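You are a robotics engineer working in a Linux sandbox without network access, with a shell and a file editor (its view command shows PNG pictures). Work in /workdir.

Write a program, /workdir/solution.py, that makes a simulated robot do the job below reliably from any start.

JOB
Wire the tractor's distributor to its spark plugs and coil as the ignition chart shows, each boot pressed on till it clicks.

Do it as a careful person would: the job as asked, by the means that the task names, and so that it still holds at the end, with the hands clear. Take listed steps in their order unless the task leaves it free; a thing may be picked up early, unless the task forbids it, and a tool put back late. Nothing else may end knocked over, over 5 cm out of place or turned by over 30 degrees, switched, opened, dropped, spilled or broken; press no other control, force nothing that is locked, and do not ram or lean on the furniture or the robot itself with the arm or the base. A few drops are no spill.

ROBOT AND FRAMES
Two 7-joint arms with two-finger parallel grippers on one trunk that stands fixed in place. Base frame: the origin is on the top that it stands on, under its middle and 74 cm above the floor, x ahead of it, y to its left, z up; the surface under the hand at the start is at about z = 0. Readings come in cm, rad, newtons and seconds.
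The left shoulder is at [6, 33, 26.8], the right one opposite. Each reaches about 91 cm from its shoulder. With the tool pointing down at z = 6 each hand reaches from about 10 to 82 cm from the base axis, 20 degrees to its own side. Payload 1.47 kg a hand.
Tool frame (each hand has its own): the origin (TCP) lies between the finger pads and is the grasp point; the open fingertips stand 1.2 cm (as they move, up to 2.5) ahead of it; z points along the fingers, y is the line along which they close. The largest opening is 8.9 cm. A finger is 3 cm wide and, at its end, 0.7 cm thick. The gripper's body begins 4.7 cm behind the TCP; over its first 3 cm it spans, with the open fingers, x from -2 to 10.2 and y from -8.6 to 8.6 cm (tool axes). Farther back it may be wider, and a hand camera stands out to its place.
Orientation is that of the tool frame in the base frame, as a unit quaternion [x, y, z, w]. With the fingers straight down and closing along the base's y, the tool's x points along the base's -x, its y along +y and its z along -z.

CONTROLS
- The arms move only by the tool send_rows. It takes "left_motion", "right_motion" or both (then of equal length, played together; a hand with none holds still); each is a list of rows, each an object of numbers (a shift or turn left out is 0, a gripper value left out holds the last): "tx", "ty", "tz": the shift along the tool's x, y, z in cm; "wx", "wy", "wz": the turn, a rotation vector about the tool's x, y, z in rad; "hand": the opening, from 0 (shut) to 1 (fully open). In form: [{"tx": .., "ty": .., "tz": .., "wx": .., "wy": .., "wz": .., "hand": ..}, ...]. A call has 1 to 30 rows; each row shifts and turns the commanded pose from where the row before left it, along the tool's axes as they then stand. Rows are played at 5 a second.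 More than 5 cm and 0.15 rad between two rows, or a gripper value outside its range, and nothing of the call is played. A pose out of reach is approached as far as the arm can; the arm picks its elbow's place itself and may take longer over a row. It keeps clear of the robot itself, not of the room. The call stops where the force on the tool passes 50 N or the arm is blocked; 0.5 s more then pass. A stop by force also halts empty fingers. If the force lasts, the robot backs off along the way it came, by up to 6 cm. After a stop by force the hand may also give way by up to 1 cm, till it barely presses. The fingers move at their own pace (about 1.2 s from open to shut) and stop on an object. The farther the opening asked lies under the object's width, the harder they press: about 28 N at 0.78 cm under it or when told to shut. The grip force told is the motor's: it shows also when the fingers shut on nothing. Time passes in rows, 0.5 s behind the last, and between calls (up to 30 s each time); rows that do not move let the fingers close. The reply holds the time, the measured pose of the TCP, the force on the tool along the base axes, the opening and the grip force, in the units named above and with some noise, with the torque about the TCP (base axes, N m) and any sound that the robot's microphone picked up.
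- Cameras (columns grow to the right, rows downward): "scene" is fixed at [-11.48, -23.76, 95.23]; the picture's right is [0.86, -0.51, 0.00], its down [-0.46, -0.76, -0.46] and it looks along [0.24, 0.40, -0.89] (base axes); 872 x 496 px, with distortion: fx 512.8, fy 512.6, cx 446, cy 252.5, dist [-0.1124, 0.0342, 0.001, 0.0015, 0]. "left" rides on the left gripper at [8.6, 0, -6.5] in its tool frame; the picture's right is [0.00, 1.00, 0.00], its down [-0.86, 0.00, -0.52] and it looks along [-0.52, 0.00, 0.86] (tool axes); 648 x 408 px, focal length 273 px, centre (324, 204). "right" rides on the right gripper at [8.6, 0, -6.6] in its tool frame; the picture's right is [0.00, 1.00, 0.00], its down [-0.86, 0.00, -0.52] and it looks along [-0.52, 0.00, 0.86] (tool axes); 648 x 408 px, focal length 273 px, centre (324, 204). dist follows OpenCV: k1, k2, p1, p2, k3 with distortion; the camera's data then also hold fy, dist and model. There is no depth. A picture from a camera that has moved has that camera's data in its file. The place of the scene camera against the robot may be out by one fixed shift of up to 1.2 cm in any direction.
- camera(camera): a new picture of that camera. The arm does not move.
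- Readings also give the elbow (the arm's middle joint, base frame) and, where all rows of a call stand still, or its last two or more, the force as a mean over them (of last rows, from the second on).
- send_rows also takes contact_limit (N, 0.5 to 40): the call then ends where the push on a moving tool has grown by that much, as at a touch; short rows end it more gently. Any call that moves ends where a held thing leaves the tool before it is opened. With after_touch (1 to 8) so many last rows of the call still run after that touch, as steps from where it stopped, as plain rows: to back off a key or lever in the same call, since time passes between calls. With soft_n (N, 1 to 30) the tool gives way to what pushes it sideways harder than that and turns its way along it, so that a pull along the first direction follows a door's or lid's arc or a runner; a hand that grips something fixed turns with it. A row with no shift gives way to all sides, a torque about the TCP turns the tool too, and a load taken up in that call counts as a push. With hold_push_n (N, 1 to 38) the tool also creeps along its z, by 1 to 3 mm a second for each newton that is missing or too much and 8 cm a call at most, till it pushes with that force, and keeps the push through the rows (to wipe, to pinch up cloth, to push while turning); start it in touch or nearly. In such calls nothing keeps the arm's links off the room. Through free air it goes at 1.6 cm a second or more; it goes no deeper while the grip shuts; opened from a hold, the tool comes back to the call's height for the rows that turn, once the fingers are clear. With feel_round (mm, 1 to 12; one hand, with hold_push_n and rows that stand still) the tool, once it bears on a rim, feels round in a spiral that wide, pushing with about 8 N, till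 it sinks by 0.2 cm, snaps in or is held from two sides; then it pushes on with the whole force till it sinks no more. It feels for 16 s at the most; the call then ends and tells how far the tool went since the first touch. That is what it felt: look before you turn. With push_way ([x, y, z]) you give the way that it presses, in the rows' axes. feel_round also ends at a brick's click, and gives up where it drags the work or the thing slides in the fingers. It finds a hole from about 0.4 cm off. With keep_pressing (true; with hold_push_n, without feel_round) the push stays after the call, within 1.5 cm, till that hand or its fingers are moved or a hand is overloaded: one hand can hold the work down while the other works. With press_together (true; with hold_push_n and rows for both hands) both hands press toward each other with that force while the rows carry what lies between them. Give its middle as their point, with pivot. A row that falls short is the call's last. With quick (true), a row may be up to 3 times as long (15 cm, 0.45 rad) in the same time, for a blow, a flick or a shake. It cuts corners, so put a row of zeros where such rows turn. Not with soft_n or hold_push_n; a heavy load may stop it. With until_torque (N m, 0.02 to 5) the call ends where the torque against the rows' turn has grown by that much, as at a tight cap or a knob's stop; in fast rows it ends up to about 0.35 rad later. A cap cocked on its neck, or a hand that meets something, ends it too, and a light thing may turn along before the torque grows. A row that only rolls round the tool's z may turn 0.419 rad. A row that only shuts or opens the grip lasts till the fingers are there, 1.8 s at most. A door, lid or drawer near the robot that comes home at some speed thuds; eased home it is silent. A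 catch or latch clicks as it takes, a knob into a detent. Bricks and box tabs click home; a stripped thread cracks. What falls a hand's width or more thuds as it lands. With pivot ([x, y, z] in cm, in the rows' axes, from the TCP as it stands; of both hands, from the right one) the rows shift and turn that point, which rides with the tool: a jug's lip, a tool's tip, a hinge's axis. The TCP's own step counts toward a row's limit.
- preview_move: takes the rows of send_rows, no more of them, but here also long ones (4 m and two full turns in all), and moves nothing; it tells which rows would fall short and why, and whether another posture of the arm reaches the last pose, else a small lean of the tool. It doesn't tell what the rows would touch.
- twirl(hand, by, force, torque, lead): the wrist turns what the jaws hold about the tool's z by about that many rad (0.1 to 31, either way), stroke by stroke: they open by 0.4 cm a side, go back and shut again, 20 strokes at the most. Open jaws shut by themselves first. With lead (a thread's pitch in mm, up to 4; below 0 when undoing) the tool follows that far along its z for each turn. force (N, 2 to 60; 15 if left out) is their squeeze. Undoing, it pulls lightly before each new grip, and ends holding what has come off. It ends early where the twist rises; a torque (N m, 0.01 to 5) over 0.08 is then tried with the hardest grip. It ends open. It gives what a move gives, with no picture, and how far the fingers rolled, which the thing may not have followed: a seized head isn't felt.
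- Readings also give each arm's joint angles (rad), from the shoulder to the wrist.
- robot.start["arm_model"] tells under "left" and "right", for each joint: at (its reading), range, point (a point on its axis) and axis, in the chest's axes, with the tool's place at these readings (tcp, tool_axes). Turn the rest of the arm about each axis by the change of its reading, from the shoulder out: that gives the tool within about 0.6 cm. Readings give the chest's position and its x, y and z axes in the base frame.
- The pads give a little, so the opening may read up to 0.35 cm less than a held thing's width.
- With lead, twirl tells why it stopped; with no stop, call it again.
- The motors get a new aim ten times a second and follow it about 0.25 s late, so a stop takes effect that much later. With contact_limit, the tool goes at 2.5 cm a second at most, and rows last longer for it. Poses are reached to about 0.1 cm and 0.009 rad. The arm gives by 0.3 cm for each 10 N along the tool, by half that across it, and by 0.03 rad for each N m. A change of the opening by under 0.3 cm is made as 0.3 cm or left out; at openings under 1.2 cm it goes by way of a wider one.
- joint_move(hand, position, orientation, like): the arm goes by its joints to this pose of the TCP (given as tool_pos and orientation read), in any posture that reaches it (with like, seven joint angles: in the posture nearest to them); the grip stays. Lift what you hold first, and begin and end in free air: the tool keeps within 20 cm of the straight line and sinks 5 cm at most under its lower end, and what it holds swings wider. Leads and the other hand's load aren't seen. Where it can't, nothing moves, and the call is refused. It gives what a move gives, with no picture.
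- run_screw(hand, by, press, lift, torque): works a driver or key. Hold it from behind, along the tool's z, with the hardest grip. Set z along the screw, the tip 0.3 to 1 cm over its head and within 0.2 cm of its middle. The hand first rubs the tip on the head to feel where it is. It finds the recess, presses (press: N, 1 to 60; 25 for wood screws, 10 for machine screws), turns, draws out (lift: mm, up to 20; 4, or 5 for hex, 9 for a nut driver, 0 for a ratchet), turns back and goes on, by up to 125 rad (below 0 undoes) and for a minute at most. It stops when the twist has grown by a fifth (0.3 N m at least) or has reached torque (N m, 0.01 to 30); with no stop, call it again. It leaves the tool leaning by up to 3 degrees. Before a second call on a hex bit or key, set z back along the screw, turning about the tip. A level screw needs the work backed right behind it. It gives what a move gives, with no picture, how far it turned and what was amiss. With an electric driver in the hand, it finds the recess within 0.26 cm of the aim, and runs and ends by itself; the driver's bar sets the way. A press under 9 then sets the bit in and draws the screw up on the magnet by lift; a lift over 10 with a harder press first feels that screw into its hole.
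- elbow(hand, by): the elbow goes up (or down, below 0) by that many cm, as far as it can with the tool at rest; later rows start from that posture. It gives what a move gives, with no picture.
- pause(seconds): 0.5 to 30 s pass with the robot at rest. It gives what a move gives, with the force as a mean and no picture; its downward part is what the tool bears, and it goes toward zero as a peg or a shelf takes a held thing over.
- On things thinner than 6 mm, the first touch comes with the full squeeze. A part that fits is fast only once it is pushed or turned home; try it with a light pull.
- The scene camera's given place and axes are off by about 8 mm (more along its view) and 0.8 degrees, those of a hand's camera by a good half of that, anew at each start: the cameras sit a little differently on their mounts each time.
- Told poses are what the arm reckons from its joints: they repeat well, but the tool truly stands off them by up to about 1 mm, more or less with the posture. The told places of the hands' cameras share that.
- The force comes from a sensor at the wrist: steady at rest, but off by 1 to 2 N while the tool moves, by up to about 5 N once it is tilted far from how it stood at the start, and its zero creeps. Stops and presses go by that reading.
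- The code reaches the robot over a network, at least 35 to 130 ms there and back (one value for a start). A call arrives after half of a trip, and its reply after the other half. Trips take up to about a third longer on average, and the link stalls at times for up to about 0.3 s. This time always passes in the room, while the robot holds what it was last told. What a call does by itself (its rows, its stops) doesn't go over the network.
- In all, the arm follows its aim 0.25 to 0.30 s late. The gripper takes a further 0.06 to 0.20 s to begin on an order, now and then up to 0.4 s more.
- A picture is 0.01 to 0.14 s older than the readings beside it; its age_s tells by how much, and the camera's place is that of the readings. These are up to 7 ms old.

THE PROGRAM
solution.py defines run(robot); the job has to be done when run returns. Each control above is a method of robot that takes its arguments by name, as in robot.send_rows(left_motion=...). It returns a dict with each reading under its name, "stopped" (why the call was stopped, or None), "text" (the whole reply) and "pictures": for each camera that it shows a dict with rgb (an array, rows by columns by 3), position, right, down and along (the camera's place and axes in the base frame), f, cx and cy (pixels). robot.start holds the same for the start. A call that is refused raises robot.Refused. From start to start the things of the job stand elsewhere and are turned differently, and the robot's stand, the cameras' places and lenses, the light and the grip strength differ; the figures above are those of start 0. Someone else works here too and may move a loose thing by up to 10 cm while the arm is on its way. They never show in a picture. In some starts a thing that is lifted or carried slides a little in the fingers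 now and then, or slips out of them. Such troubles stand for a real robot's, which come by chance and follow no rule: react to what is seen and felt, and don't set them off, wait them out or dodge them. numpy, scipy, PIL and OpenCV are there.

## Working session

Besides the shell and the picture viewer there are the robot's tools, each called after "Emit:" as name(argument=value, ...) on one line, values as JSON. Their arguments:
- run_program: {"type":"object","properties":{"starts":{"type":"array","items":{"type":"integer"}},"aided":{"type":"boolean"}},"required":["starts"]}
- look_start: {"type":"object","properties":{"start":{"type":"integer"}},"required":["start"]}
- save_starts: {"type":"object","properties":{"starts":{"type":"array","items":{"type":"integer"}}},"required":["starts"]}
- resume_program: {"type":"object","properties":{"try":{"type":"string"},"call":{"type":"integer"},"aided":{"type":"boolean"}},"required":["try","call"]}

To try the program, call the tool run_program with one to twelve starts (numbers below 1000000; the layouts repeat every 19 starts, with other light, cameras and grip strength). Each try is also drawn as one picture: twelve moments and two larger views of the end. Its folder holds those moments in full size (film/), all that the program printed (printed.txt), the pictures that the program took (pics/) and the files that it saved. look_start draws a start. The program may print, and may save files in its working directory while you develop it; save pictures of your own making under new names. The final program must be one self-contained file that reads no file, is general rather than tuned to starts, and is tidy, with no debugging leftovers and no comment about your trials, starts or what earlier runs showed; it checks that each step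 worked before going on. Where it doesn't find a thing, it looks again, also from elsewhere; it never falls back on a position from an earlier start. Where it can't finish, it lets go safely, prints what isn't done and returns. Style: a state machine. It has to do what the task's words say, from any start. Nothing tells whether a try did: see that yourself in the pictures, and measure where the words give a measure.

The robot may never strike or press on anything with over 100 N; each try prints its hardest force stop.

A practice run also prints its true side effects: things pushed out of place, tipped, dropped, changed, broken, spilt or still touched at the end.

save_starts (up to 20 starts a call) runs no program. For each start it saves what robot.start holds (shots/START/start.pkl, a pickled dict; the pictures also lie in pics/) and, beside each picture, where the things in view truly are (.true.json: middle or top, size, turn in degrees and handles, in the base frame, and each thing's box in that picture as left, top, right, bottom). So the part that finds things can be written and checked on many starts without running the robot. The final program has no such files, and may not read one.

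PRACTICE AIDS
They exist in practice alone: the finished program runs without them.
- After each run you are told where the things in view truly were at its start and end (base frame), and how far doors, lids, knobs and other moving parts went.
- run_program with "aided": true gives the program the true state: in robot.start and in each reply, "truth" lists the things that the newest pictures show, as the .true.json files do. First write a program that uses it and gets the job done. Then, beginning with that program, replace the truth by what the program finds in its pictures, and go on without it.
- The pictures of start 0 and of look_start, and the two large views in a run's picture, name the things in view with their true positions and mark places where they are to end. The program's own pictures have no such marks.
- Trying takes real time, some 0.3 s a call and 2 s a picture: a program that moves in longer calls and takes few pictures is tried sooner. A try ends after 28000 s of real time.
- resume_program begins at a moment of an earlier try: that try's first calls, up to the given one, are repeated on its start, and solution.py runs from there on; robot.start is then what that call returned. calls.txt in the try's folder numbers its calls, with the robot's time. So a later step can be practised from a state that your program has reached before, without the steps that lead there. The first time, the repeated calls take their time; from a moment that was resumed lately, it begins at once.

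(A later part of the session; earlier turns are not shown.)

```bash
cd /workdir && wc -l src/*.py dev/*.py && cat src/a_head.py src/b_arm.py
```

```text
    91 src/a_head.py
   214 src/b_arm.py
   164 src/c_hand.py
   121 src/d_view.py
   140 src/e_find.py
   171 src/f_boot.py
   126 src/g_plan.py
   249 src/h_job.py
    59 dev/ba0.py
    60 dev/chain.py
    12 dev/e1.py
    19 dev/e10.py
    19 dev/e11.py
     8 dev/e12.py
    10 dev/e13.py
    12 dev/e14.py
    21 dev/e15.py
    15 dev/e16.py
    12 dev/e17.py
    16 dev/e18.py
    24 dev/e2.py
    25 dev/e3.py
    28 dev/e4.py
     9 dev/e5.py
    21 dev/e6.py
    12 dev/e7.py
    22 dev/e8.py
    17 dev/e9.py
    17 dev/fake.py
     9 dev/hook.py
    35 dev/kin.py
    22 dev/len0.py
    61 dev/lib0.py
     5 dev/m4.py
    14 dev/mont.py
    16 dev/off.py
   151 dev/plan.py
    53 dev/prim0.py
    90 dev/prim1.py
     1 dev/s0.py
    20 dev/s1.py
    84 dev/s2.py
    52 dev/s3.py
    13 dev/s4.py
    19 dev/vis0.py
  2359 total
"""Wires the distributor to its spark plugs and coil.

Lengths are in cm and angles in degrees (joint angles in rad); poses are 4 x 4 matrices in the base frame.
A boot's frame has its origin in the mouth, z along the body and x along the outlet that the cable leaves by.
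"""
import functools
import itertools
import math
from dataclasses import dataclass

import cv2
import numpy as np
from numpy.linalg import inv, norm
from scipy import ndimage
from scipy.optimize import least_squares, linear_sum_assignment
from scipy.spatial.transform import Rotation


class Trouble(Exception):
    """A step did not work; the message says why."""


# ---------------------------------------------------------------- geometry

def unit(v):
    return v / norm(v, axis=-1, keepdims=True)


def wrap(degrees):
    return (degrees + 180) % 360 - 180


def bearing(v):
    return math.degrees(math.atan2(v[1], v[0]))


def rot(axis, rad):
    """Rotation matrices about x, y or z, for one angle or an array of them."""
    k = 'xyz'.index(axis)
    i, j = (k + 1) % 3, (k + 2) % 3
    R = np.zeros(np.shape(rad) + (3, 3))
    R[..., k, k] = 1
    R[..., i, i] = R[..., j, j] = np.cos(rad)
    R[..., j, i], R[..., i, j] = np.sin(rad), -np.sin(rad)
    return R


def pose(place=(0, 0, 0), axes=np.eye(3)):
    T = np.eye(4)
    T[:3, :3], T[:3, 3] = axes, place
    return T


def turn(axis, degrees):
    return pose(axes=rot(axis, math.radians(degrees)))


def nudge(six):
    """The pose given by a shift and a rotation vector."""
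    return pose(six[:3], Rotation.from_rotvec(six[3:]).as_matrix())


def six_of(T):
    return np.r_[T[:3, 3], Rotation.from_matrix(T[:3, :3]).as_rotvec()]


def raised(T, height):
    return pose((0, 0, height)) @ T


def pointing_down(place, heading, tilt):
    """Tool pose whose camera looks along heading; a tilt below 0 lowers the camera."""
    return pose(place) @ turn('z', heading) @ turn('y', 180 + tilt)


def apply(T, points):
    return np.asarray(points) @ T[:3, :3].T + T[:3, 3]


def between(A, B, step, degrees):
    """Evenly spaced poses from A (left out) to B."""
    w = six_of(inv(A) @ B)
    n = max(1, math.ceil(norm(w[:3]) / step - 0.01), math.ceil(math.degrees(norm(w[3:])) / degrees))
    return [A @ nudge(w * i / n) for i in range(1, n + 1)]


def segment_gap(points, a, b):
    along = np.clip((points - a) @ (b - a) / ((b - a) @ (b - a)), 0, 1)
    return norm(points - a - along[..., None] * (b - a), axis=-1)


# ---------------------------------------------------------------- the arms and the room round them

# Spheres that cover an arm: the joint each rides on, its centre in that joint's frame, its radius.
BALLS = np.array([
    [0, 0, -1.5, -7, 5], [0, 0, -1.5, 0, 5.2], [1, 0, 8, 0, 5], [1, 0, 7.5, 7, 5], [1, 0, 0, 16, 4.8],
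    [3, 0, 1, 0, 5], [3, 0, -6, 0, 5], [4, 0, 0, -25, 4.6], [4, 0, 0, -17, 4.3],
    [4, 0, -5, -8, 4], [4, 0, -6, 0, 4], [4, 0, 1, 0, 4.3],
    [6, 0, 0, -25, 4.5], [6, 0, 0, -18.5, 4.2], [6, 0, 2.5, -11.5, 3.8], [6, 0, -2.5, -11.5, 3.8],
    [6, 0, 4.2, -5, 2.3], [6, 0, -4.2, -5, 2.3], [6, -3.6, 0, -9.5, 2.2], [6, 9.3, 0, -6.5, 2.2],
    [6, 6, 0, -10.5, 1.5], [6, 0, 0, -0.5, 2.8]])
RADII = BALLS[:, 4]
SHOULDER, LIMB, FOREPART, GRIPPER, PALM = slice(0, 5), slice(5, None), slice(9, None), slice(12, None), slice(12, -1)
COLUMN_RADIUS, COLUMN_TOP = 4.6, 17
MAST, MAST_RADIUS = np.array([[0, 0, 9], [-19, 0, 85]]), 3.7
MAST_FOOT = np.array([[-10, -2.3, 0], [7, 2.3, 10.2]])
ROAMING = np.array([[-25, -75, -5], [62, 85, 72]])
TIDY_RANGE = np.array([[-4, -1.55, -4, 0.6, -4, -1.5, -4], [4, 1.55, 4, 4, 4, 2.15, 4]])
BLOCKED = 1000


class Chain:
    """Forward and inverse kinematics of one arm, from the robot's own model."""

    def __init__(self, start, side):
        model = start['arm_model'][side]
        points = np.array(model['point'] + [model['tcp']]) + start['chest position']
        axes = np.array(model['axis'])
        for i, q in enumerate(model['at']):
            back = Rotation.from_rotvec(-q * unit(axes[i]))
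            points[i + 1:] = points[i] + back.apply(points[i + 1:] - points[i])
            axes[i:] = back.apply(axes[i:])
        self.sign, self.shoulder = np.sign(axes.sum(1)), points[0]
        self.range = np.clip(model['range'], *TIDY_RANGE[..., None])
        self.upper, self.fore, self.wrist = np.diff(points[[0, 3, 4, 7]], axis=0) * [1, 0, 1]

    def frames(self, q):
        """For rows of joint angles: the tool's places, the tool's axes and the centres of BALLS."""
        t = np.atleast_2d(q) * self.sign + [0, 0, 0, 0, 0, 0, np.pi]
        R, origin, centres = np.eye(3), self.shoulder, []
        links = {3: self.upper, 4: self.fore, 6: self.wrist}
        for joint, axis in enumerate('zyzyzyz'):
            origin = origin + R @ links.get(joint, np.zeros(3))
            R = R @ rot(axis, t[:, joint])
            own = BALLS[BALLS[:, 0] == joint, 1:4] * [1, self.sign[0], 1]
            centres.append(origin[..., None, :] + own @ R.transpose(0, 2, 1))
        return origin, R, np.concatenate(centres, 1)

    def tool(self, q):
        places, axes, _ = self.frames(q)
        return pose(places[0], axes[0])

    def postures(self, T):
        """All joint angles that give the tool pose T, one for each degree of the last joint."""
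        t7 = np.tile(np.radians(np.arange(-179.5, 180)), 2)
        side = np.repeat([1, -1], 360)
        R6 = T[:3, :3] @ rot('z', np.pi - t7)
        reach = T[:3, 3] - R6 @ self.wrist - self.shoulder
        a, b = norm(self.upper), norm(self.fore)
        offset = math.atan2(self.upper[0], self.upper[2]) - math.atan2(self.fore[0], self.fore[2])
        with np.errstate(invalid='ignore', divide='ignore'):
            t4 = np.arccos(((reach ** 2).sum(1) - a * a - b * b) / (2 * a * b)) + offset
            bent = self.upper + rot('y', t4) @ self.fore
            lean, reach = np.arctan2(bent[:, 0], bent[:, 2]), unit(reach)
            along = (R6[:, :, 1] * reach).sum(1)
            across = R6[:, :, 1] - along[:, None] * reach
            k = -along / np.tan(t4 - lean) / norm(across, axis=1)
            elbow = k[:, None] * unit(across) + (side * np.sqrt(1 - k * k))[:, None] * np.cross(reach, unit(across))
        ok = np.isfinite(elbow).all(1)
        R3 = np.stack([elbow, np.cross(reach, elbow), reach], 2)[ok] @ rot('y', -lean[ok])
        R56 = (R3 @ rot('y', t4[ok])).transpose(0, 2, 1) @ R6[ok]
        t = np.c_[np.arctan2(R3[:, 1, 2], R3[:, 0, 2]), np.arccos(np.clip(R3[:, 2, 2], -1, 1)),
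                  np.arctan2(R3[:, 2, 1], -R3[:, 2, 0]), t4[ok], np.arctan2(-R56[:, 0, 1], R56[:, 1, 1]),
                  np.arctan2(-R56[:, 2, 0], R56[:, 2, 2]), t7[ok]]
        t = np.r_[t, t * [1, -1, 1, 1, 1, 1, 1] + [np.pi, 0, np.pi, 0, 0, 0, 0]]
        q = (t * self.sign + np.pi) % (2 * np.pi) - np.pi
        q[:, 3] %= 2 * np.pi
        return q[((q > self.range[:, 0] + 0.05) & (q < self.range[:, 1] - 0.05)).all(1)]


def post_gap(points, axis, radius, top):
    beside = np.maximum(norm(points[..., :2] - axis[:2], axis=-1) - radius, 0)
    return np.hypot(beside, np.maximum(points[..., 2] - top, 0))


def box_gap(points, box):
    return norm(np.maximum(np.maximum(box[0] - points, points - box[1]), 0), axis=-1)


def ball_gap(centres, radii, others, other_radii):
    return (norm(centres[:, :, None] - others[:, None], axis=3) - radii[:, None] - other_radii).min((1, 2))


def lowest(centres):
    return (centres[:, GRIPPER, 2] - RADII[GRIPPER]).min(1)


@dataclass
class Chart:
    """The standing chart, as a tent: its frame lies on the middle of the ridge, with x along it."""
    frame: np.ndarray
    half_width: float
    slope: float

    def gap(self, points):
        along, across, up = np.moveaxis(apply(inv(self.frame), points), -1, 0)
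        face = np.abs(across) * math.sin(self.slope) + up * math.cos(self.slope)
        return np.hypot(np.maximum(np.abs(along) - self.half_width, 0), np.maximum(np.maximum(face, up), 0))


class Room:
    """What the arms have to keep clear of. Only fingers go between the posts that stand for the work,
    and in transit the grippers stay above floor."""

    def __init__(self):
        self.hands, self.posts, self.chart, self.floor = [], [], None, 29.0

    def chart_gap(self, centres, radii):
        return (self.chart.gap(centres) - radii).min(-1) if self.chart else np.full(centres.shape[:-2], 50.0)

    def stand_gap(self, centres, radii):
        gaps = [segment_gap(centres, *MAST) - MAST_RADIUS, box_gap(centres, MAST_FOOT)]
        gaps += [post_gap(centres, hand.chain.shoulder, COLUMN_RADIUS + 1.5, COLUMN_TOP) for hand in self.hands]
        return (np.min(gaps, 0) - radii).min(-1)

    def gap(self, hand, centres):
        """The least clearance of an arm, for each set of centres of its BALLS."""
        limb = centres[:, LIMB]
        gaps = [self.stand_gap(limb, RADII[LIMB]), self.chart_gap(limb, RADII[LIMB]),
                (centres[:, 4:12, 2] - RADII[4:12]).min(1) - 15,
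                (centres[:, PALM, 2] - RADII[PALM]).min(1),
                ball_gap(centres[:, FOREPART], RADII[FOREPART], centres[:, SHOULDER], RADII[SHOULDER]) - 1.7]
        gaps += [(post_gap(centres[:, PALM], *post) - RADII[PALM]).min(1) + 1 for post in self.posts]
        gaps += [ball_gap(limb, RADII[LIMB], other.balls, RADII) - 4 for other in self.hands if other is not hand]
        return np.min(gaps, 0)

    def transit_gap(self, hand, q, floor):
        centres = hand.chain.frames(q)[2]
        gripper = centres[:, GRIPPER]
        inside = np.minimum(gripper - ROAMING[0], ROAMING[1] - gripper).min((1, 2))
        above = lowest(centres) - floor
        gaps = np.min([self.gap(hand, centres), self.chart_gap(centres, RADII) - 2, inside, above], 0)
        return np.where(hand.shuns(q), np.minimum(gaps, 0), gaps)

    def postures(self, hand, T):
        """The postures that reach T clear of everything, and how awkward each is."""
        q = hand.chain.postures(T)
        if not len(q):
            return q, np.zeros(0)
        centres = hand.chain.frames(q)[2]
        gap = self.gap(hand, centres)
        slack = np.minimum(q - hand.chain.range[:, 0], hand.chain.range[:, 1] - q)
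        cost = (20 * (np.maximum(0.25 - slack, 0) ** 2).sum(1) + 0.2 * np.maximum(3.5 - gap, 0) ** 2 + 5 * np.maximum(1.3 - gap, 0) ** 2
                + ((57 - centres[:, 5, 2]) / 20) ** 2 + 16 * np.maximum(0.25 - np.abs(q[:, 5]), 0) ** 2)
        clear = (gap > 0.3) & ~hand.shuns(q)
        return q[clear], cost[clear]

    def thread(self, hand, poses, onward=False):
        """The smoothest run of postures through the poses, and its cost; onward from the present posture, or
        from wherever is best."""
        layers, links, total = [hand.q[None]] * onward, [], 0
        for T in poses:
            q, own = self.postures(hand, T)
            if not len(q):
                return None, np.inf
            if layers:
                step = np.abs(q[:, None] - layers[-1])
                cost = (step ** 2).sum(2) + BLOCKED * (step.max(2) > 1) + total
                links.append(cost.argmin(1))
                total = cost.min(1) + own
            else:
                total = own + 0.1 * ((q - hand.q) ** 2).sum(1)
            layers.append(q)
        if total.min() > BLOCKED:
            return None, np.inf
        picks = [total.argmin()]
        for link in reversed(links):
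            picks.insert(0, link[picks[0]])
        return np.array([q[i] for q, i in zip(layers, picks)][onward:]), total.min()

    def route(self, hand, goal):
        """Postures that lead from the present one to goal by free straight moves of the joints, if there are any."""
        start = hand.q
        ends = np.array([start, goal])
        floor = min(self.floor, lowest(hand.chain.frames(ends)[2]).min() - 2)
        given = self.transit_gap(hand, ends, floor) - 0.3

        def free(a, b):
            line = np.linspace(a, b, 3 + int(np.abs(b - a).max() / 0.06))
            need = (given + 1.5 * np.abs(line[:, None] - ends).max(2)).min(1)
            return (self.transit_gap(hand, line, floor) >= np.minimum(need, 1.7)).all()

        way = [start, goal]
        if not free(start, goal):
            chance, trees = np.random.default_rng(0), ([[start]], [[goal]])
            for k in range(1500):
                aim = start + (goal - start) * chance.uniform() + chance.normal(0, min(0.3 + k / 500, 1.5), 7)
                aim = np.clip(aim, hand.chain.range[:, 0] + 0.1, hand.chain.range[:, 1] - 0.2)
                branch = min(trees[k % 2], key=lambda b: norm(b[-1] - aim))
                aim = branch[-1] + (aim - branch[-1]) * min(1, 0.8 / norm(aim - branch[-1]))
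                if free(branch[-1], aim):
                    trees[k % 2].append(branch + [aim])
                    other = min(trees[1 - k % 2], key=lambda b: norm(b[-1] - aim))
                    if free(aim, other[-1]):
                        way = (branch + [aim] + other[::-1])[::-1 if k % 2 else 1]
                        break
            else:
                return []
        stops = [0]
        while stops[-1] < len(way) - 1:
            i = stops[-1]
            stops.append(next(j for j in range(len(way) - 1, i, -1) if j == i + 1 or free(way[i], way[j])))
        return [way[i] for i in stops[1:]]
```

```bash
cd /workdir && cat src/c_hand.py src/g_plan.py
```

```text
# ---------------------------------------------------------------- moving a hand

REST = {'left': (-2.8, -0.3, 1.45, 2.1, 0.2, 1.3, 0), 'right': (-0.5, -0.3, 0, 2.0, 0, 1.4, 0)}


class Hand:
    """One arm with its gripper and camera. Rows start from aim, the pose last commanded."""

    def __init__(self, robot, side, room):
        self.robot, self.side, self.room = robot, side, room
        self.chain = Chain(robot.start, side)
        self.sounds, self.views, self.refused, self.correction = [], [], [], np.eye(4)
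        self.read(robot.start)
        self.aim = self.tool
        self.mount = inv(self.tool) @ View(self, robot.start['pictures'][side]).told

    def read(self, reply):
        mine = {key[len(self.side) + 1:]: value for key, value in reply.items() if key.startswith(self.side + '_')}
        self.tool = pose(mine['tool_pos'], Rotation.from_quat(mine['orientation']).as_matrix())
        self.q, self.force, self.width = np.array(mine['joint angles']), np.array(mine['wrist_force']), mine['width']
        self.balls = self.chain.frames(self.q)[2]
        self.stopped = reply['stopped']
        if self.stopped:
            self.aim = self.tool
        if reply.get('heard'):
            self.sounds.append(reply['heard'])

    def look(self):
        return View(self, self.robot.camera(camera=self.side)['pictures'][self.side])

    def send(self, rows, **options):
        self.read(self.robot.send_rows(**{self.side + '_motion': rows}, **options))

    def grip(self, opening):
        self.send([{'hand': opening}])

    def move(self, goal, step=2.0, **options):
        """Goes straight to goal; tells whether it got there without a stop."""
        poses = between(self.aim, goal, step, 7)
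        for i in range(0, len(poses), 30):
            rows = []
            for T in poses[i:i + 30]:
                rows.append(dict(zip(('tx', 'ty', 'tz', 'wx', 'wy', 'wz'), six_of(inv(self.aim) @ T).tolist())))
                self.aim = T
            self.send(rows, **options)
            if self.stopped:
                return False
        return True

    def move_freely(self, goal, step=2.0):
        """Goes straight to goal through free air, and takes out what the commanded pose has drifted by."""
        for _ in range(2):
            arrived = self.move(goal, step)
            miss = six_of(inv(goal) @ self.tool)
            if not arrived or norm(miss[:3]) > 1.2 or norm(miss[3:]) > 0.15:
                self.aim = self.tool
                raise Trouble(f'the {self.side} hand did not get where it was sent')
            if norm(miss[:3]) < 0.15:
                break
            self.aim = self.tool

    def shuns(self, postures):
        """Which of the postures are like one that the robot would not go to."""
        return (np.abs(postures[:, None] - np.reshape(self.refused, (-1, 7))).max(2) < 0.12).any(1)

    def hop(self, q):
        """Moves the joints straight toward the posture q, only part of the way where the tool would stray or the
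        robot refuses the whole; tells whether the arm is still on that line."""
        while True:
            places = self.chain.frames(np.linspace(self.q, q, 21))[0]
            stray = segment_gap(places, places[0], places[-1] + 1e-6).max()
            if stray < 12 and places[:, 2].min() > min(places[0, 2], places[-1, 2]) - 3:
                goal = self.chain.tool(q)
                try:
                    reply = self.robot.joint_move(hand=self.side, position=goal[:3, 3].tolist(), like=q.tolist(),
                                                  orientation=Rotation.from_matrix(goal[:3, :3]).as_quat().tolist())
                    break
                except self.robot.Refused:
                    if np.abs(q - self.q).max() < 0.4:
                        self.refused.append(q)
                        return False
            q = (self.q + q) / 2
        self.aim = goal
        self.read(reply)
        if self.stopped:
            raise Trouble(f'the {self.side} arm was stopped on its way')
        return np.abs(q - self.q).max() < 0.15

    def at(self, q):
        miss = six_of(inv(self.chain.tool(q)) @ self.aim)
        return norm(miss[:3]) < 0.05 and norm(miss[3:]) < 0.01

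    def reach(self, q):
        """Hops to the posture q; tells whether the arm kept to the straight line of its joints."""
        while self.hop(q):
            if self.at(q):
                return True
        return False

    def travel(self, goal):
        """Takes the tool to where the posture goal has it, by a free way; tells whether there is one."""
        for _ in range(6):
            stops = [] if self.shuns(goal[None])[0] else self.room.route(self, goal)
            if not stops:
                break
            if all(self.reach(stop) for stop in stops) or self.at(goal):
                return True
        return False

    def follow(self, postures):
        """Takes the tool along the way of the postures, in as few hops as keep close to them."""
        poses = [self.chain.tool(q) for q in postures]
        for _ in range(len(poses) + 6):
            places = self.chain.frames(postures)[0]
            for j in reversed(range(len(poses))):
                line = np.linspace(self.q, postures[j], 30)
                passed, _, centres = self.chain.frames(line)
                off_place = norm(passed[:, None] - places[:j + 1], axis=2).min(0).max()
                off_posture = np.abs(line[:, None] - postures[:j + 1]).max(2).min(0).max()
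                if off_place < 1.2 and off_posture < 0.15 and self.room.gap(self, centres).min() > 0.3:
                    break
            kept = self.reach(postures[j])
            j = j + 1 if self.at(postures[j]) else norm(places[:j + 1] - self.tool[:3, 3], axis=1).argmin()
            poses, postures = poses[j:], postures[j:]
            if not poses:
                return
            if not kept:
                postures = self.room.thread(self, poses, onward=True)[0]
                if postures is None:
                    break
        raise Trouble(f'the {self.side} arm cannot keep to its way')

    def visit(self, poses):
        """Travels to the handiest of the poses; tells whether any can be reached."""
        ways = sorted((self.room.thread(self, [T]) for T in poses), key=lambda way: way[1])
        return any(self.travel(postures[0]) for postures, cost in ways[:3] if cost < np.inf)

    def look_round(self, target, distance, count, views=()):
        """New views of the target, from sides that differ from each other and from those of views."""
        poses = [pointing_down(target, heading, tilt) @ pose((0, 0, -distance))
                 for heading in range(0, 360, 30) for tilt in (-20, 0, 20)]
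        new = []
        for _ in range(count):
            for view in (*views, *new):
                poses = [T for T in poses if unit((T @ self.mount)[:3, 3] - target) @ unit(view.place - target) < 0.87]
            if self.visit(poses):
                new.append(self.look())
        return new

    def rise(self):
        """Goes straight up, as far as it can, toward the floor of transits."""
        lack = self.room.floor + 1 - lowest(self.balls)[0]
        for height in np.arange(lack, 0.7, -2):
            postures, _ = self.room.thread(self, between(self.tool, raised(self.tool, height), 5, 20), onward=True)
            if postures is not None:
                return self.follow(postures)

    def rest(self):
        if np.abs(self.q - REST[self.side]).max() > 0.3:
            self.rise()
            if not self.travel(np.array(REST[self.side])):
                raise Trouble(f'the {self.side} arm finds no way to its rest')


# ---------------------------------------------------------------- planning a boot's way

SEAT_DEPTH = 2.1        # how far below a terminal's tip the mouth of a seated boot lies
PAD_AHEAD = 1.2         # from the TCP to the middle of the pads when they hold a boot
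HOVER = 4.5             # height of a carried boot over its seat
CABLE_REACH = 36        # the farthest that the two boots of a lead may be apart
LEANS = [(abs(angle) / 6, pose((0, 0, 1)) @ turn('x', angle) @ pose((0, 0, -1))) for angle in (0, -15, 15)]


@dataclass(eq=False)
class Terminal:
    name: str
    tip: np.ndarray
    boot: np.ndarray = None     # the pose of the boot on it, once that has clicked

    def seat(self, heading):
        return pose(self.tip - [0, 0, SEAT_DEPTH]) @ turn('z', heading)


@dataclass(eq=False)
class Task:
    """One boot that has to go on a terminal; mate is the task of the lead's other end."""
    colour: str
    place: np.ndarray
    terminal: Terminal
    mate: 'Task' = None
    setbacks: int = 0

    @property
    def done(self):
        return self.terminal.boot is not None


@dataclass
class Plan:
    grip: np.ndarray        # the tool's pose in the boot's frame
    lean: np.ndarray        # how the closing fingers tip the boot on its peg
    seat: np.ndarray
    approach: np.ndarray    # postures down to the boot
    carry: np.ndarray       # postures from the lift to above the seat


def outlet_costs(task, terminals, room):
    """How bad each direction of the outlet is, for the cable and for the terminals still to be wired."""
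    tip = task.terminal.tip
    if not task.mate.done:
        return {bearing(task.mate.place - tip) + off: (off / 8) ** 2 for off in (0, -15, 15, -30, 30)}
    others = [t for t in terminals if t is not task.terminal]
    tips, bare = np.array([t.tip[:2] for t in others]), np.array([t.boot is None for t in others])
    near = norm(tips - tip[:2], axis=1)
    columns = np.array([hand.chain.shoulder[:2] for hand in room.hands])
    mate = task.mate.terminal
    costs = {}
    for heading in bearing(tips[near.argmin()] - tip[:2]) + np.arange(0, 360, 15):
        out = apply(task.terminal.seat(heading), (8, 0, 0))[:2]
        lacks = np.r_[4 * (2.3 + bare - segment_gap(tips, tip[:2], out)),
                      4 * (3.5 - segment_gap(tips[bare & (near < 7)], out, mate.tip[:2])),
                      9 - np.minimum(segment_gap(columns, tip[:2], out), segment_gap(columns, out, mate.tip[:2]))]
        costs[heading] = (wrap(heading - bearing(mate.boot[:, 0])) / 30) ** 2 + (np.maximum(lacks, 0) ** 2).sum()
    return costs


def carry_ways(boot, seat, swing, height):
    """Ways for a boot to above its seat, upright and turning by swing: rows of x, y, z and heading."""
    start, end = boot[:3, 3] + [0, 0, np.clip(height - boot[2, 3], 0, 6)], seat[:3, 3] + [0, 0, HOVER]
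    across = unit(np.cross(end - start, [0, 0, 1]) + 1e-9)
    count = max(2, math.ceil(norm(end - start) / 6), math.ceil(abs(swing) / 22))
    t = np.linspace(0, 1, count + 1)
    for bulge, haste in itertools.product((0, 5, -5, 10, -10, 15, -15, 20, -20), (0, 0.7, -0.7)):
        places = start + np.outer(t, end - start) + np.outer(4 * t * (1 - t), across * bulge)
        places[1:, 2] = np.interp(norm(places[1:, :2] - start[:2], axis=1), [0, 8], [start[2], max(height, start[2])])
        headings = bearing(boot[:, 0]) + swing * (t + haste * t * (1 - t))
        yield np.c_[places, headings]


def grips_on(boot, hand):
    """The grips by which the hand can take an upright boot, each with its cost and with how it tips the boot."""
    for side, tilt in itertools.product((0, 180), (0, -15, -25)):
        grip = pointing_down((0, 0, GRIP_HEIGHT), side, tilt) @ pose((0, 0, -PAD_AHEAD))
        cost, lean = min(((hand.room.postures(hand, boot @ T @ grip)[1].min(initial=np.inf) + cost, T)
                          for cost, T in LEANS), key=lambda option: option[0])
        yield cost - tilt / 8 + side / 360, grip, lean


def plan_task(task, boot, hand, terminals, held=None):
    """The best grip on the boot (unless it is held), direction for its outlet and way to its terminal, or None."""
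    room = hand.room
    anchor = task.mate.terminal.tip if task.mate.done else task.mate.place
    height = task.terminal.tip[2] - SEAT_DEPTH + HOVER + 3 * task.mate.done
    outlets = outlet_costs(task, terminals, room)
    options = []
    for at_boot, grip, lean in grips_on(boot, hand) if held is None else [(0, inv(held), None)]:
        for heading in sorted(outlets, key=outlets.get)[:6]:
            seat = task.terminal.seat(heading)
            at_seat = room.postures(hand, seat @ grip)[1].min(initial=np.inf)
            short = wrap(heading - bearing(boot[:, 0]))
            for swing in (short, short - math.copysign(360, short)):
                fixed = outlets[heading] + (swing / 180) ** 2 + at_boot + at_seat
                if abs(swing) < 250 and fixed < np.inf:
                    options.append((fixed, grip, lean, seat, swing))

    def roughness(way, grip):
        """A cheap cost of a way, from the gripper's clearance and the cable's stretch alone."""
        tools = [pose(row[:3]) @ turn('z', row[3]) @ grip for row in way]
        centres = np.array([apply(T, BALLS[GRIPPER, 1:4]) for T in tools])
        gaps = np.minimum(room.chart_gap(centres, RADII[GRIPPER]), room.stand_gap(centres, RADII[GRIPPER]) + 1)
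        stretch = norm(way[:, :3] + BOOT_MIDDLE - anchor, axis=1)
        return (0.03 * (np.maximum(8 - gaps, 0) ** 2).sum() + 0.05 * norm(np.diff(way[:, :3], axis=0), axis=1).sum()
                + 2 * max(stretch.max() - max(CABLE_REACH, stretch[0], stretch[-1]), 0) ** 2), tools

    trials = []
    for fixed, grip, lean, seat, swing in sorted(options, key=lambda option: option[0])[:30]:
        ways = sorted((roughness(way, grip) for way in carry_ways(boot, seat, swing, height)), key=lambda way: way[0])
        trials += [(fixed + rough + rank / 2, grip, lean, seat, tools) for rank, (rough, tools) in enumerate(ways[:5])]
    best, least = None, np.inf
    for fixed, grip, lean, seat, tools in sorted(trials, key=lambda trial: trial[0]):
        if fixed + 1 > least:
            break
        approach = [raised(boot @ lean @ grip, h) for h in (11, 7.5, 4, 0, 3)] if held is None else []
        ending = [raised(seat @ grip, h) for h in (HOVER, 0, 7)]
        postures, cost = room.thread(hand, approach + tools + ending, onward=held is not None)
        if fixed + cost / 8 < least:
            best, least = Plan(grip, lean, seat, postures[:3], postures[len(approach):-2]), fixed + cost / 8
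    return best
```

```bash
cd /workdir && cat src/h_job.py dev/hook.py dev/s2.py
```

```text
# ---------------------------------------------------------------- the job

# Where a hand looks from in the survey: x, y from the middle of the bench toward its own side, heading, tilt.
STATIONS = ((22, 38, 270, 10), (24, 26, 240, 0), (26, 18, 180, 5), (22, 10, 90, 10), (24, -4, 90, 15),
            (26, -6, 170, 0), (22, -16, 110, -10))
BENCH_MIDDLE, SURVEY_HEIGHT = 20, 37
OPEN, AJAR = 0.42, 0.3
FINGERTIP_AHEAD = 2.4       # of the TCP, when the fingers are shut
RIM = 1.75                  # a boot that stays higher than this over its seat has not gone over the terminal
DABS = [(0, 0), (0.35, 0), (-0.35, 0), (0, 0.3), (0, -0.3), (0.7, 0), (-0.7, 0),
        (0.4, 0.4), (-0.4, -0.4), (0.4, -0.4), (-0.4, 0.4)]
LOOKS, SETBACKS = 4, 6


class Job:
    """The state machine: each state is a method that returns the next one, or raises Trouble."""

    def __init__(self, robot):
        self.room = Room()
        self.room.hands = [Hand(robot, side, self.room) for side in ('left', 'right')]
        self.leads, self.tips, self.terminals, self.tasks, self.close_views = [], [], [], [], []
        self.task = self.hand = self.plan = self.boot = self.held = None
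        self.rounds, self.zero = 0, np.zeros(3)

    @property
    def views(self):
        return [view for hand in self.room.hands for view in hand.views]

    def use(self, hand):
        """Makes this the working hand, with the other out of its way."""
        for other in self.room.hands:
            if other is not hand:
                other.rest()
        self.hand = hand

    # ------------------------------------------------------------ getting to know the bench

    def survey(self):
        """Looks over the bench from high up, for the chart and the leads."""
        for hand in self.room.hands:
            hand.rise()
        for hand, sign in zip(self.room.hands[::-1], (-1, 1)):
            self.use(hand)
            for x, y, heading, tilt in STATIONS:
                place = (x + 3 * self.rounds, BENCH_MIDDLE + sign * (y + 4 * self.rounds), SURVEY_HEIGHT)
                if hand.visit([pointing_down(place, sign * heading, tilt)]):
                    hand.views.append(hand.look())
        for hand in self.room.hands:
            calibrate(hand)
        self.room.chart = find_chart(self.views)
        self.leads, self.tips = find_leads(self.views), find_tips(self.views)
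        if sorted(lead.colour for lead in self.leads) != ['blue'] + 4 * ['orange']:
            raise Trouble('the five leads are not found')
        if len(self.tips) < 5:
            raise Trouble('the terminals are not found')
        self.room.floor = np.median(self.tips, 0)[2] + 6.5
        return self.study

    def study(self):
        """Looks closely at the terminals and gives each boot its own."""
        for hand in self.room.hands:
            self.use(hand)
            hand.views += hand.look_round(np.mean(self.tips, 0), 14 + 2 * self.rounds, 4)
            calibrate(hand)
        centre, towers, plugs, coil = group_tips(find_tips(self.views))
        first = ringed_tower(towers, [view for view in self.views if norm(view.place - centre) < 32])
        plugs = numbered_plugs(plugs, self.views)
        pairs = [(Terminal(f'plug {n}', plugs[n - 1]), Terminal(f'tower {n}', towers[(first + FIRING_ORDER.index(n)) % 4]))
                 for n in (4, 3, 2, 1)]
        pairs.append((Terminal('the coil', coil), Terminal('the centre tower', centre)))
        self.terminals = [terminal for pair in pairs for terminal in pair]
        self.room.posts = [(tip, 7, tip[2] - 0.5) for tip in plugs] + [(centre, 5, centre[2] + 1.8), (coil, 2.5, coil[2] + 1.8)]
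        orange = [lead for lead in self.leads if lead.colour == 'orange']
        blue = [lead for lead in self.leads if lead.colour == 'blue']
        order = linear_sum_assignment([[norm(lead.ends[1] - plug.tip) ** 2 for lead in orange] for plug, _ in pairs[:4]])[1]
        for lead, pair in zip([orange[i] for i in order] + blue, pairs):
            first, second = (Task(lead.colour, end, terminal) for end, terminal in zip(lead.ends, pair))
            first.mate, second.mate = second, first
            self.tasks += [first, second]
        return self.choose

    # ------------------------------------------------------------ one boot

    def choose(self):
        left = [task for task in self.tasks if not task.done and max(task.setbacks, task.mate.setbacks) < SETBACKS]
        self.task = left[0] if left else None
        return self.locate if left else self.finish

    def locate(self):
        task = self.task
        self.use(min(self.room.hands, key=lambda hand: norm(hand.chain.shoulder - task.place)))
        self.hand.rise()
        self.close_views = []
        for _ in range(2):
            self.close_views += self.hand.look_round(task.place, 16, 2, self.close_views)
            self.boot = find_boot(self.close_views, standing(task.place), task.colour)
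            if self.boot is not None:
                return self.prepare
        raise Trouble('the boot is not made out')

    def prepare(self):
        self.plan = plan_task(self.task, self.boot, self.hand, self.terminals)
        if self.plan is None:
            raise Trouble('there is no way to the terminal')
        return self.grasp

    def grasp(self):
        hand, plan = self.hand, self.plan
        if not hand.travel(plan.approach[0]):
            raise Trouble('there is no way to the boot')
        hand.grip(OPEN)
        hand.follow(plan.approach[1:])
        self.boot = find_boot(self.close_views + [hand.look()], [self.boot], self.task.colour)
        if self.boot is None:
            raise Trouble('the boot is no longer where it was')
        goal = self.boot @ plan.lean @ plan.grip
        hand.move_freely(raised(goal, 3.5))
        if not hand.move(goal, 0.7, contact_limit=10):
            raise Trouble('the fingers met something beside the boot')
        hand.grip(0.0)
        if not 1.5 < hand.width < 2:
            raise Trouble('the fingers did not close on the boot')
        self.held = inv(plan.grip)
        hand.move(raised(hand.aim, 3), 1)
        return self.replan if self.has_slid() else self.carry

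    def has_slid(self):
        """Looks at the held boot, and takes note if it has moved between the pads."""
        if self.hand.width < 1.2:
            raise Trouble('the boot has slipped out')
        seen = held_boot(self.hand.look(), self.held)
        if seen is None:
            return False
        change = six_of(inv(self.held @ PINCH) @ seen @ PINCH)
        slid = norm(change[:3]) > 0.55 or abs(change[4]) > math.radians(6)
        if slid:
            self.held = seen
        return slid

    def replan(self):
        self.plan = plan_task(self.task, self.hand.tool @ self.held, self.hand, self.terminals, self.held)
        if self.plan is None:
            raise Trouble('there is no way on with the boot')
        return self.carry

    def carry(self):
        self.hand.follow(self.plan.carry)
        return self.replan if self.has_slid() else self.engage

    def push(self, goal, deepest, limit):
        """Pushes down in short steps, giving way sideways, till the boot clicks, the tool is that far over goal
        or the force has reached limit; tells whether the boot has clicked."""
        hand = self.hand
        while 'snap' not in hand.sounds:
            load, height = hand.force - self.zero, hand.tool[2, 3] - goal[2, 3]
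            if load[2] > limit or height < deepest or hand.aim[2, 3] < goal[2, 3] - 3:
                return False
            hand.move(pose(np.r_[0.01 * load[:2], -0.25]) @ hand.aim)
        return True

    def engage(self):
        """Brings the boot's mouth over the terminal, dabbing round it where the rim catches."""
        hand = self.hand
        hand.sounds.clear()
        for dab in DABS:
            goal = self.plan.seat @ pose((*dab, 0)) @ inv(self.held)
            hand.move_freely(raised(goal, SEAT_DEPTH + 0.7))
            self.zero = hand.force
            hand.move(raised(goal, 1), 0.2, contact_limit=5)
            self.push(goal, RIM - 0.2, 12)
            if hand.width < 1.2:
                raise Trouble('the boot has slipped out')
            if hand.tool[2, 3] - goal[2, 3] < RIM:
                return self.press
            hand.move(raised(hand.aim, 1))
        raise Trouble('the boot does not go over the terminal')

    def press(self):
        if self.push(self.plan.seat @ inv(self.held), -0.6, 32):
            self.task.terminal.boot = self.plan.seat
        return self.release

    def ease(self):
        self.hand.move(raised(self.hand.aim, 0.025 * max(self.hand.force[2] - self.zero[2], 0)))

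    def release(self):
        hand, seat = self.hand, self.plan.seat
        self.ease()
        hand.grip(AJAR)
        self.held, self.task.place = None, apply(seat, BOOT_MIDDLE)
        hand.move(raised(hand.aim, 4), 1.5)
        boot, shares = fit_boot([hand.look()], seat, reaches=(0.5, 0.3, 0.2))
        log('     seated', shares, boot[:3, 3] - seat[:3, 3], np.degrees(six_of(inv(seat) @ boot)[3:]))
        return self.choose if self.task.done else self.tamp

    def tamp(self):
        """Presses the boot home from above with the shut fingers."""
        hand, seat = self.hand, self.plan.seat
        goal = pose(apply(seat, (0, 0, BOOT_HEIGHT)), hand.aim[:3, :3]) @ pose((0, 0, -FINGERTIP_AHEAD))
        hand.move_freely(raised(goal, 3))
        hand.grip(0.0)
        self.zero = hand.force
        hand.move(goal, 0.2, contact_limit=5)
        clicked = self.push(goal, -0.6, 40)
        hand.move(raised(goal, 3))
        hand.grip(AJAR)
        if not clicked:
            raise Trouble('the boot does not click')
        self.task.terminal.boot = seat
        return self.choose

    # ------------------------------------------------------------ setbacks and the end

    def recover(self, state):
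        """The state to go on with after a setback in this one."""
        if not self.tasks:
            self.rounds += 1
            return state if self.rounds < LOOKS else self.finish
        if self.task is None:
            return None
        self.task.setbacks += 1
        if self.held is not None and self.hand.width > 1.2:
            return self.replan if self.task.setbacks < SETBACKS else self.set_down
        self.held = None
        return self.withdraw if self.task.setbacks < SETBACKS else self.choose

    def withdraw(self):
        self.hand.grip(OPEN)
        self.hand.move(raised(self.hand.aim, 2))
        return self.choose

    def set_down(self):
        raise NotImplementedError

    def finish(self):
        self.task = None
        for hand in self.room.hands:
            hand.rest()


def run(robot):
    job = Job(robot)
    state = job.survey
    while state:
        try:
            state = state()
        except (Trouble, robot.Refused) as trouble:
            print(f'{state.__name__}: {trouble}')
            state = job.recover(state)
_LOG = open('log.txt', 'w')
np.set_printoptions(precision=2, suppress=True, linewidth=200)
def log(*a): print(*a, file=_LOG); _LOG.flush()
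def prime(robot):
    """after a resume: give robot.start both hands' pictures and readings"""
    pics = {s: robot.camera(camera=s)['pictures'][s] for s in ('left', 'right')}
    rep = robot.pause(seconds=0.5)
    robot.start.update({k: v for k, v in rep.items() if k != 'pictures'}); robot.start['pictures'] = pics
    if 'arm_model' not in robot.start: log('no arm model', list(robot.start))
STOP_AFTER = 1
SHOTS = [((12, 18, 26), 90, 0), ((17, 22, 30), 110, 0), ((20, 20, 28), 130, 10)]
import time, traceback, pickle
_TR = {}
class Spy:
    """wraps the robot: keeps the newest truth and time"""
    def __init__(s, r): s._r = r; s.start = r.start; s.Refused = r.Refused; s.t = 0; s.n = 0; s.truth = None; s.rep = r.start
    def __getattr__(s, k):
        f = getattr(s._r, k)
        def g(**a):
            s.n += 1
            try: rep = f(**a)
            except s._r.Refused as e:
                s.n -= 1; log('   #%d REFUSED' % s.n, k, np.array(s.rep[a['hand'] + '_joint angles']) if 'hand' in a else '', np.array(a.get('like', 0)), np.array(a.get('position', 0))); raise
            s.t = rep.get('time', s.t); s.rep = {**s.rep, **rep}
            if k == 'joint_move' and np.abs(np.array(rep[a['hand'] + '_joint angles']) - a['like']).max() > 0.15: log('   #%d DEVIATED' % s.n, np.array(a['like']), np.array(rep[a['hand'] + '_joint angles']))
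            if rep.get('truth'): s.truth = rep['truth']
            if rep.get('stopped') or rep.get('heard'): log('   #%d' % s.n, k, (rep.get('stopped') or '')[:90] if 'as much as was asked' not in str(rep.get('stopped')) else 'touch', 'heard', rep.get('heard'))
            return rep
        return g
def show(T): return '%s yaw %.0f lean %s' % (T[:3, 3].round(2), bearing(T[:, 0]), np.degrees(T[:2, 2]).round(0))
def true_boot(spy, p):
    if not spy.truth: return None
    bs = [t for t in spy.truth if 'boot' in t['name']]
    if not bs: return None
    t = min(bs, key=lambda t: norm(np.array(t['centre']) - p))
    return t['centre'], t.get('yaw'), t.get('tilt')
_hb = held_boot
def held_boot(view, expected):
    r = _hb(view, expected)
    if r is None: log('     held: not made out')
    else:
        d = six_of(inv(expected @ pose((0, 0, GRIP_HEIGHT))) @ r @ pose((0, 0, GRIP_HEIGHT)))
        B = view.told @ inv(view.hand.mount) @ r
        log('     held change', d[:3], np.degrees(d[3:]).round(0), 'centre', apply(B, (0.5, 0, 1.9)), 'true', true_boot(_TR['spy'], B[:3, 3]))
    return r
_fb = find_boot
def find_boot(views, guesses, colour):
    r = _fb(views, guesses, colour)
    log('     find_boot', len(views), None if r is None else (show(r), apply(r, (0.5, 0, 1.9)), 'true', true_boot(_TR['spy'], r[:3, 3])))
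    return r
_pt = plan_task
def plan_task(task, boot, hand, terminals, held=None):
    p = _pt(task, boot, hand, terminals, held)
    if p:
        P, Rr, _ = hand.chain.frames(p.carry); psi = np.degrees(np.unwrap(np.arctan2(-Rr[:, 1, 0], -Rr[:, 0, 0])))
        log('     plan', hand.side, 'toward' if p.grip[0, 0] > 0 else 'away', 'tilt %.0f' % np.degrees(np.arccos(-p.grip[2, 2])), 'lean %.0f' % (np.degrees(six_of(p.lean)[3]) if p.lean is not None else 0), 'outlet %.0f' % bearing(p.seat[:, 0]), 'psi %.0f..%.0f' % (psi[0], psi[-1]), 'mid', P[len(P) // 2].round(0))
    return p
_push = Job.push
def push(self, *a):
    h = self.hand; mv = h.move; tr = []
    def move(*x, **k):
        r = mv(*x, **k); tr.append((h.tool[2, 3] - a[0][2, 3], *(h.force - self.zero))); return r
    h.move = move
    tr.append((h.tool[2, 3] - a[0][2, 3], *(h.force - self.zero)))
    try: r = _push(self, *a)
    finally: h.move = mv
    log('     push', r, ' '.join('%.2f:%.0f,%.0f,%.0f' % t for t in tr), 'w %.2f' % h.width)
    return r
Job.push = push
def run(robot):
    spy = _TR['spy'] = Spy(robot)
    job = Job(spy)
    state = job.survey
    while state:
        t0 = time.process_time()
        log('#%d t=%.0f' % (spy.n, spy.t), state.__name__, job.task.terminal.name if job.task else '')
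        try:
            nxt = state()
        except (Trouble, robot.Refused) as e:
            log('   TROUBLE', e); print(state.__name__, job.task.terminal.name if job.task else '', e)
            if job.task and job.task.setbacks >= STOP_AFTER: break
            state = job.recover(state); continue
        except Exception:
            log(traceback.format_exc()); print(traceback.format_exc()[-300:]); break
        if state.__name__ == 'study':
            for t in job.terminals: log('     ', t.name, t.tip)
            log('     chart', show(job.room.chart.frame), job.room.chart.half_width)
        state = nxt
        if nxt == job.finish and SHOTS:
            job.use(job.room.hands[1]); job.hand.rise()
            for p, psi, tilt in SHOTS:
                if job.hand.visit([pointing_down(p, psi, tilt)]): job.hand.look()
    print('time', spy.t, 'calls', spy.n)
```

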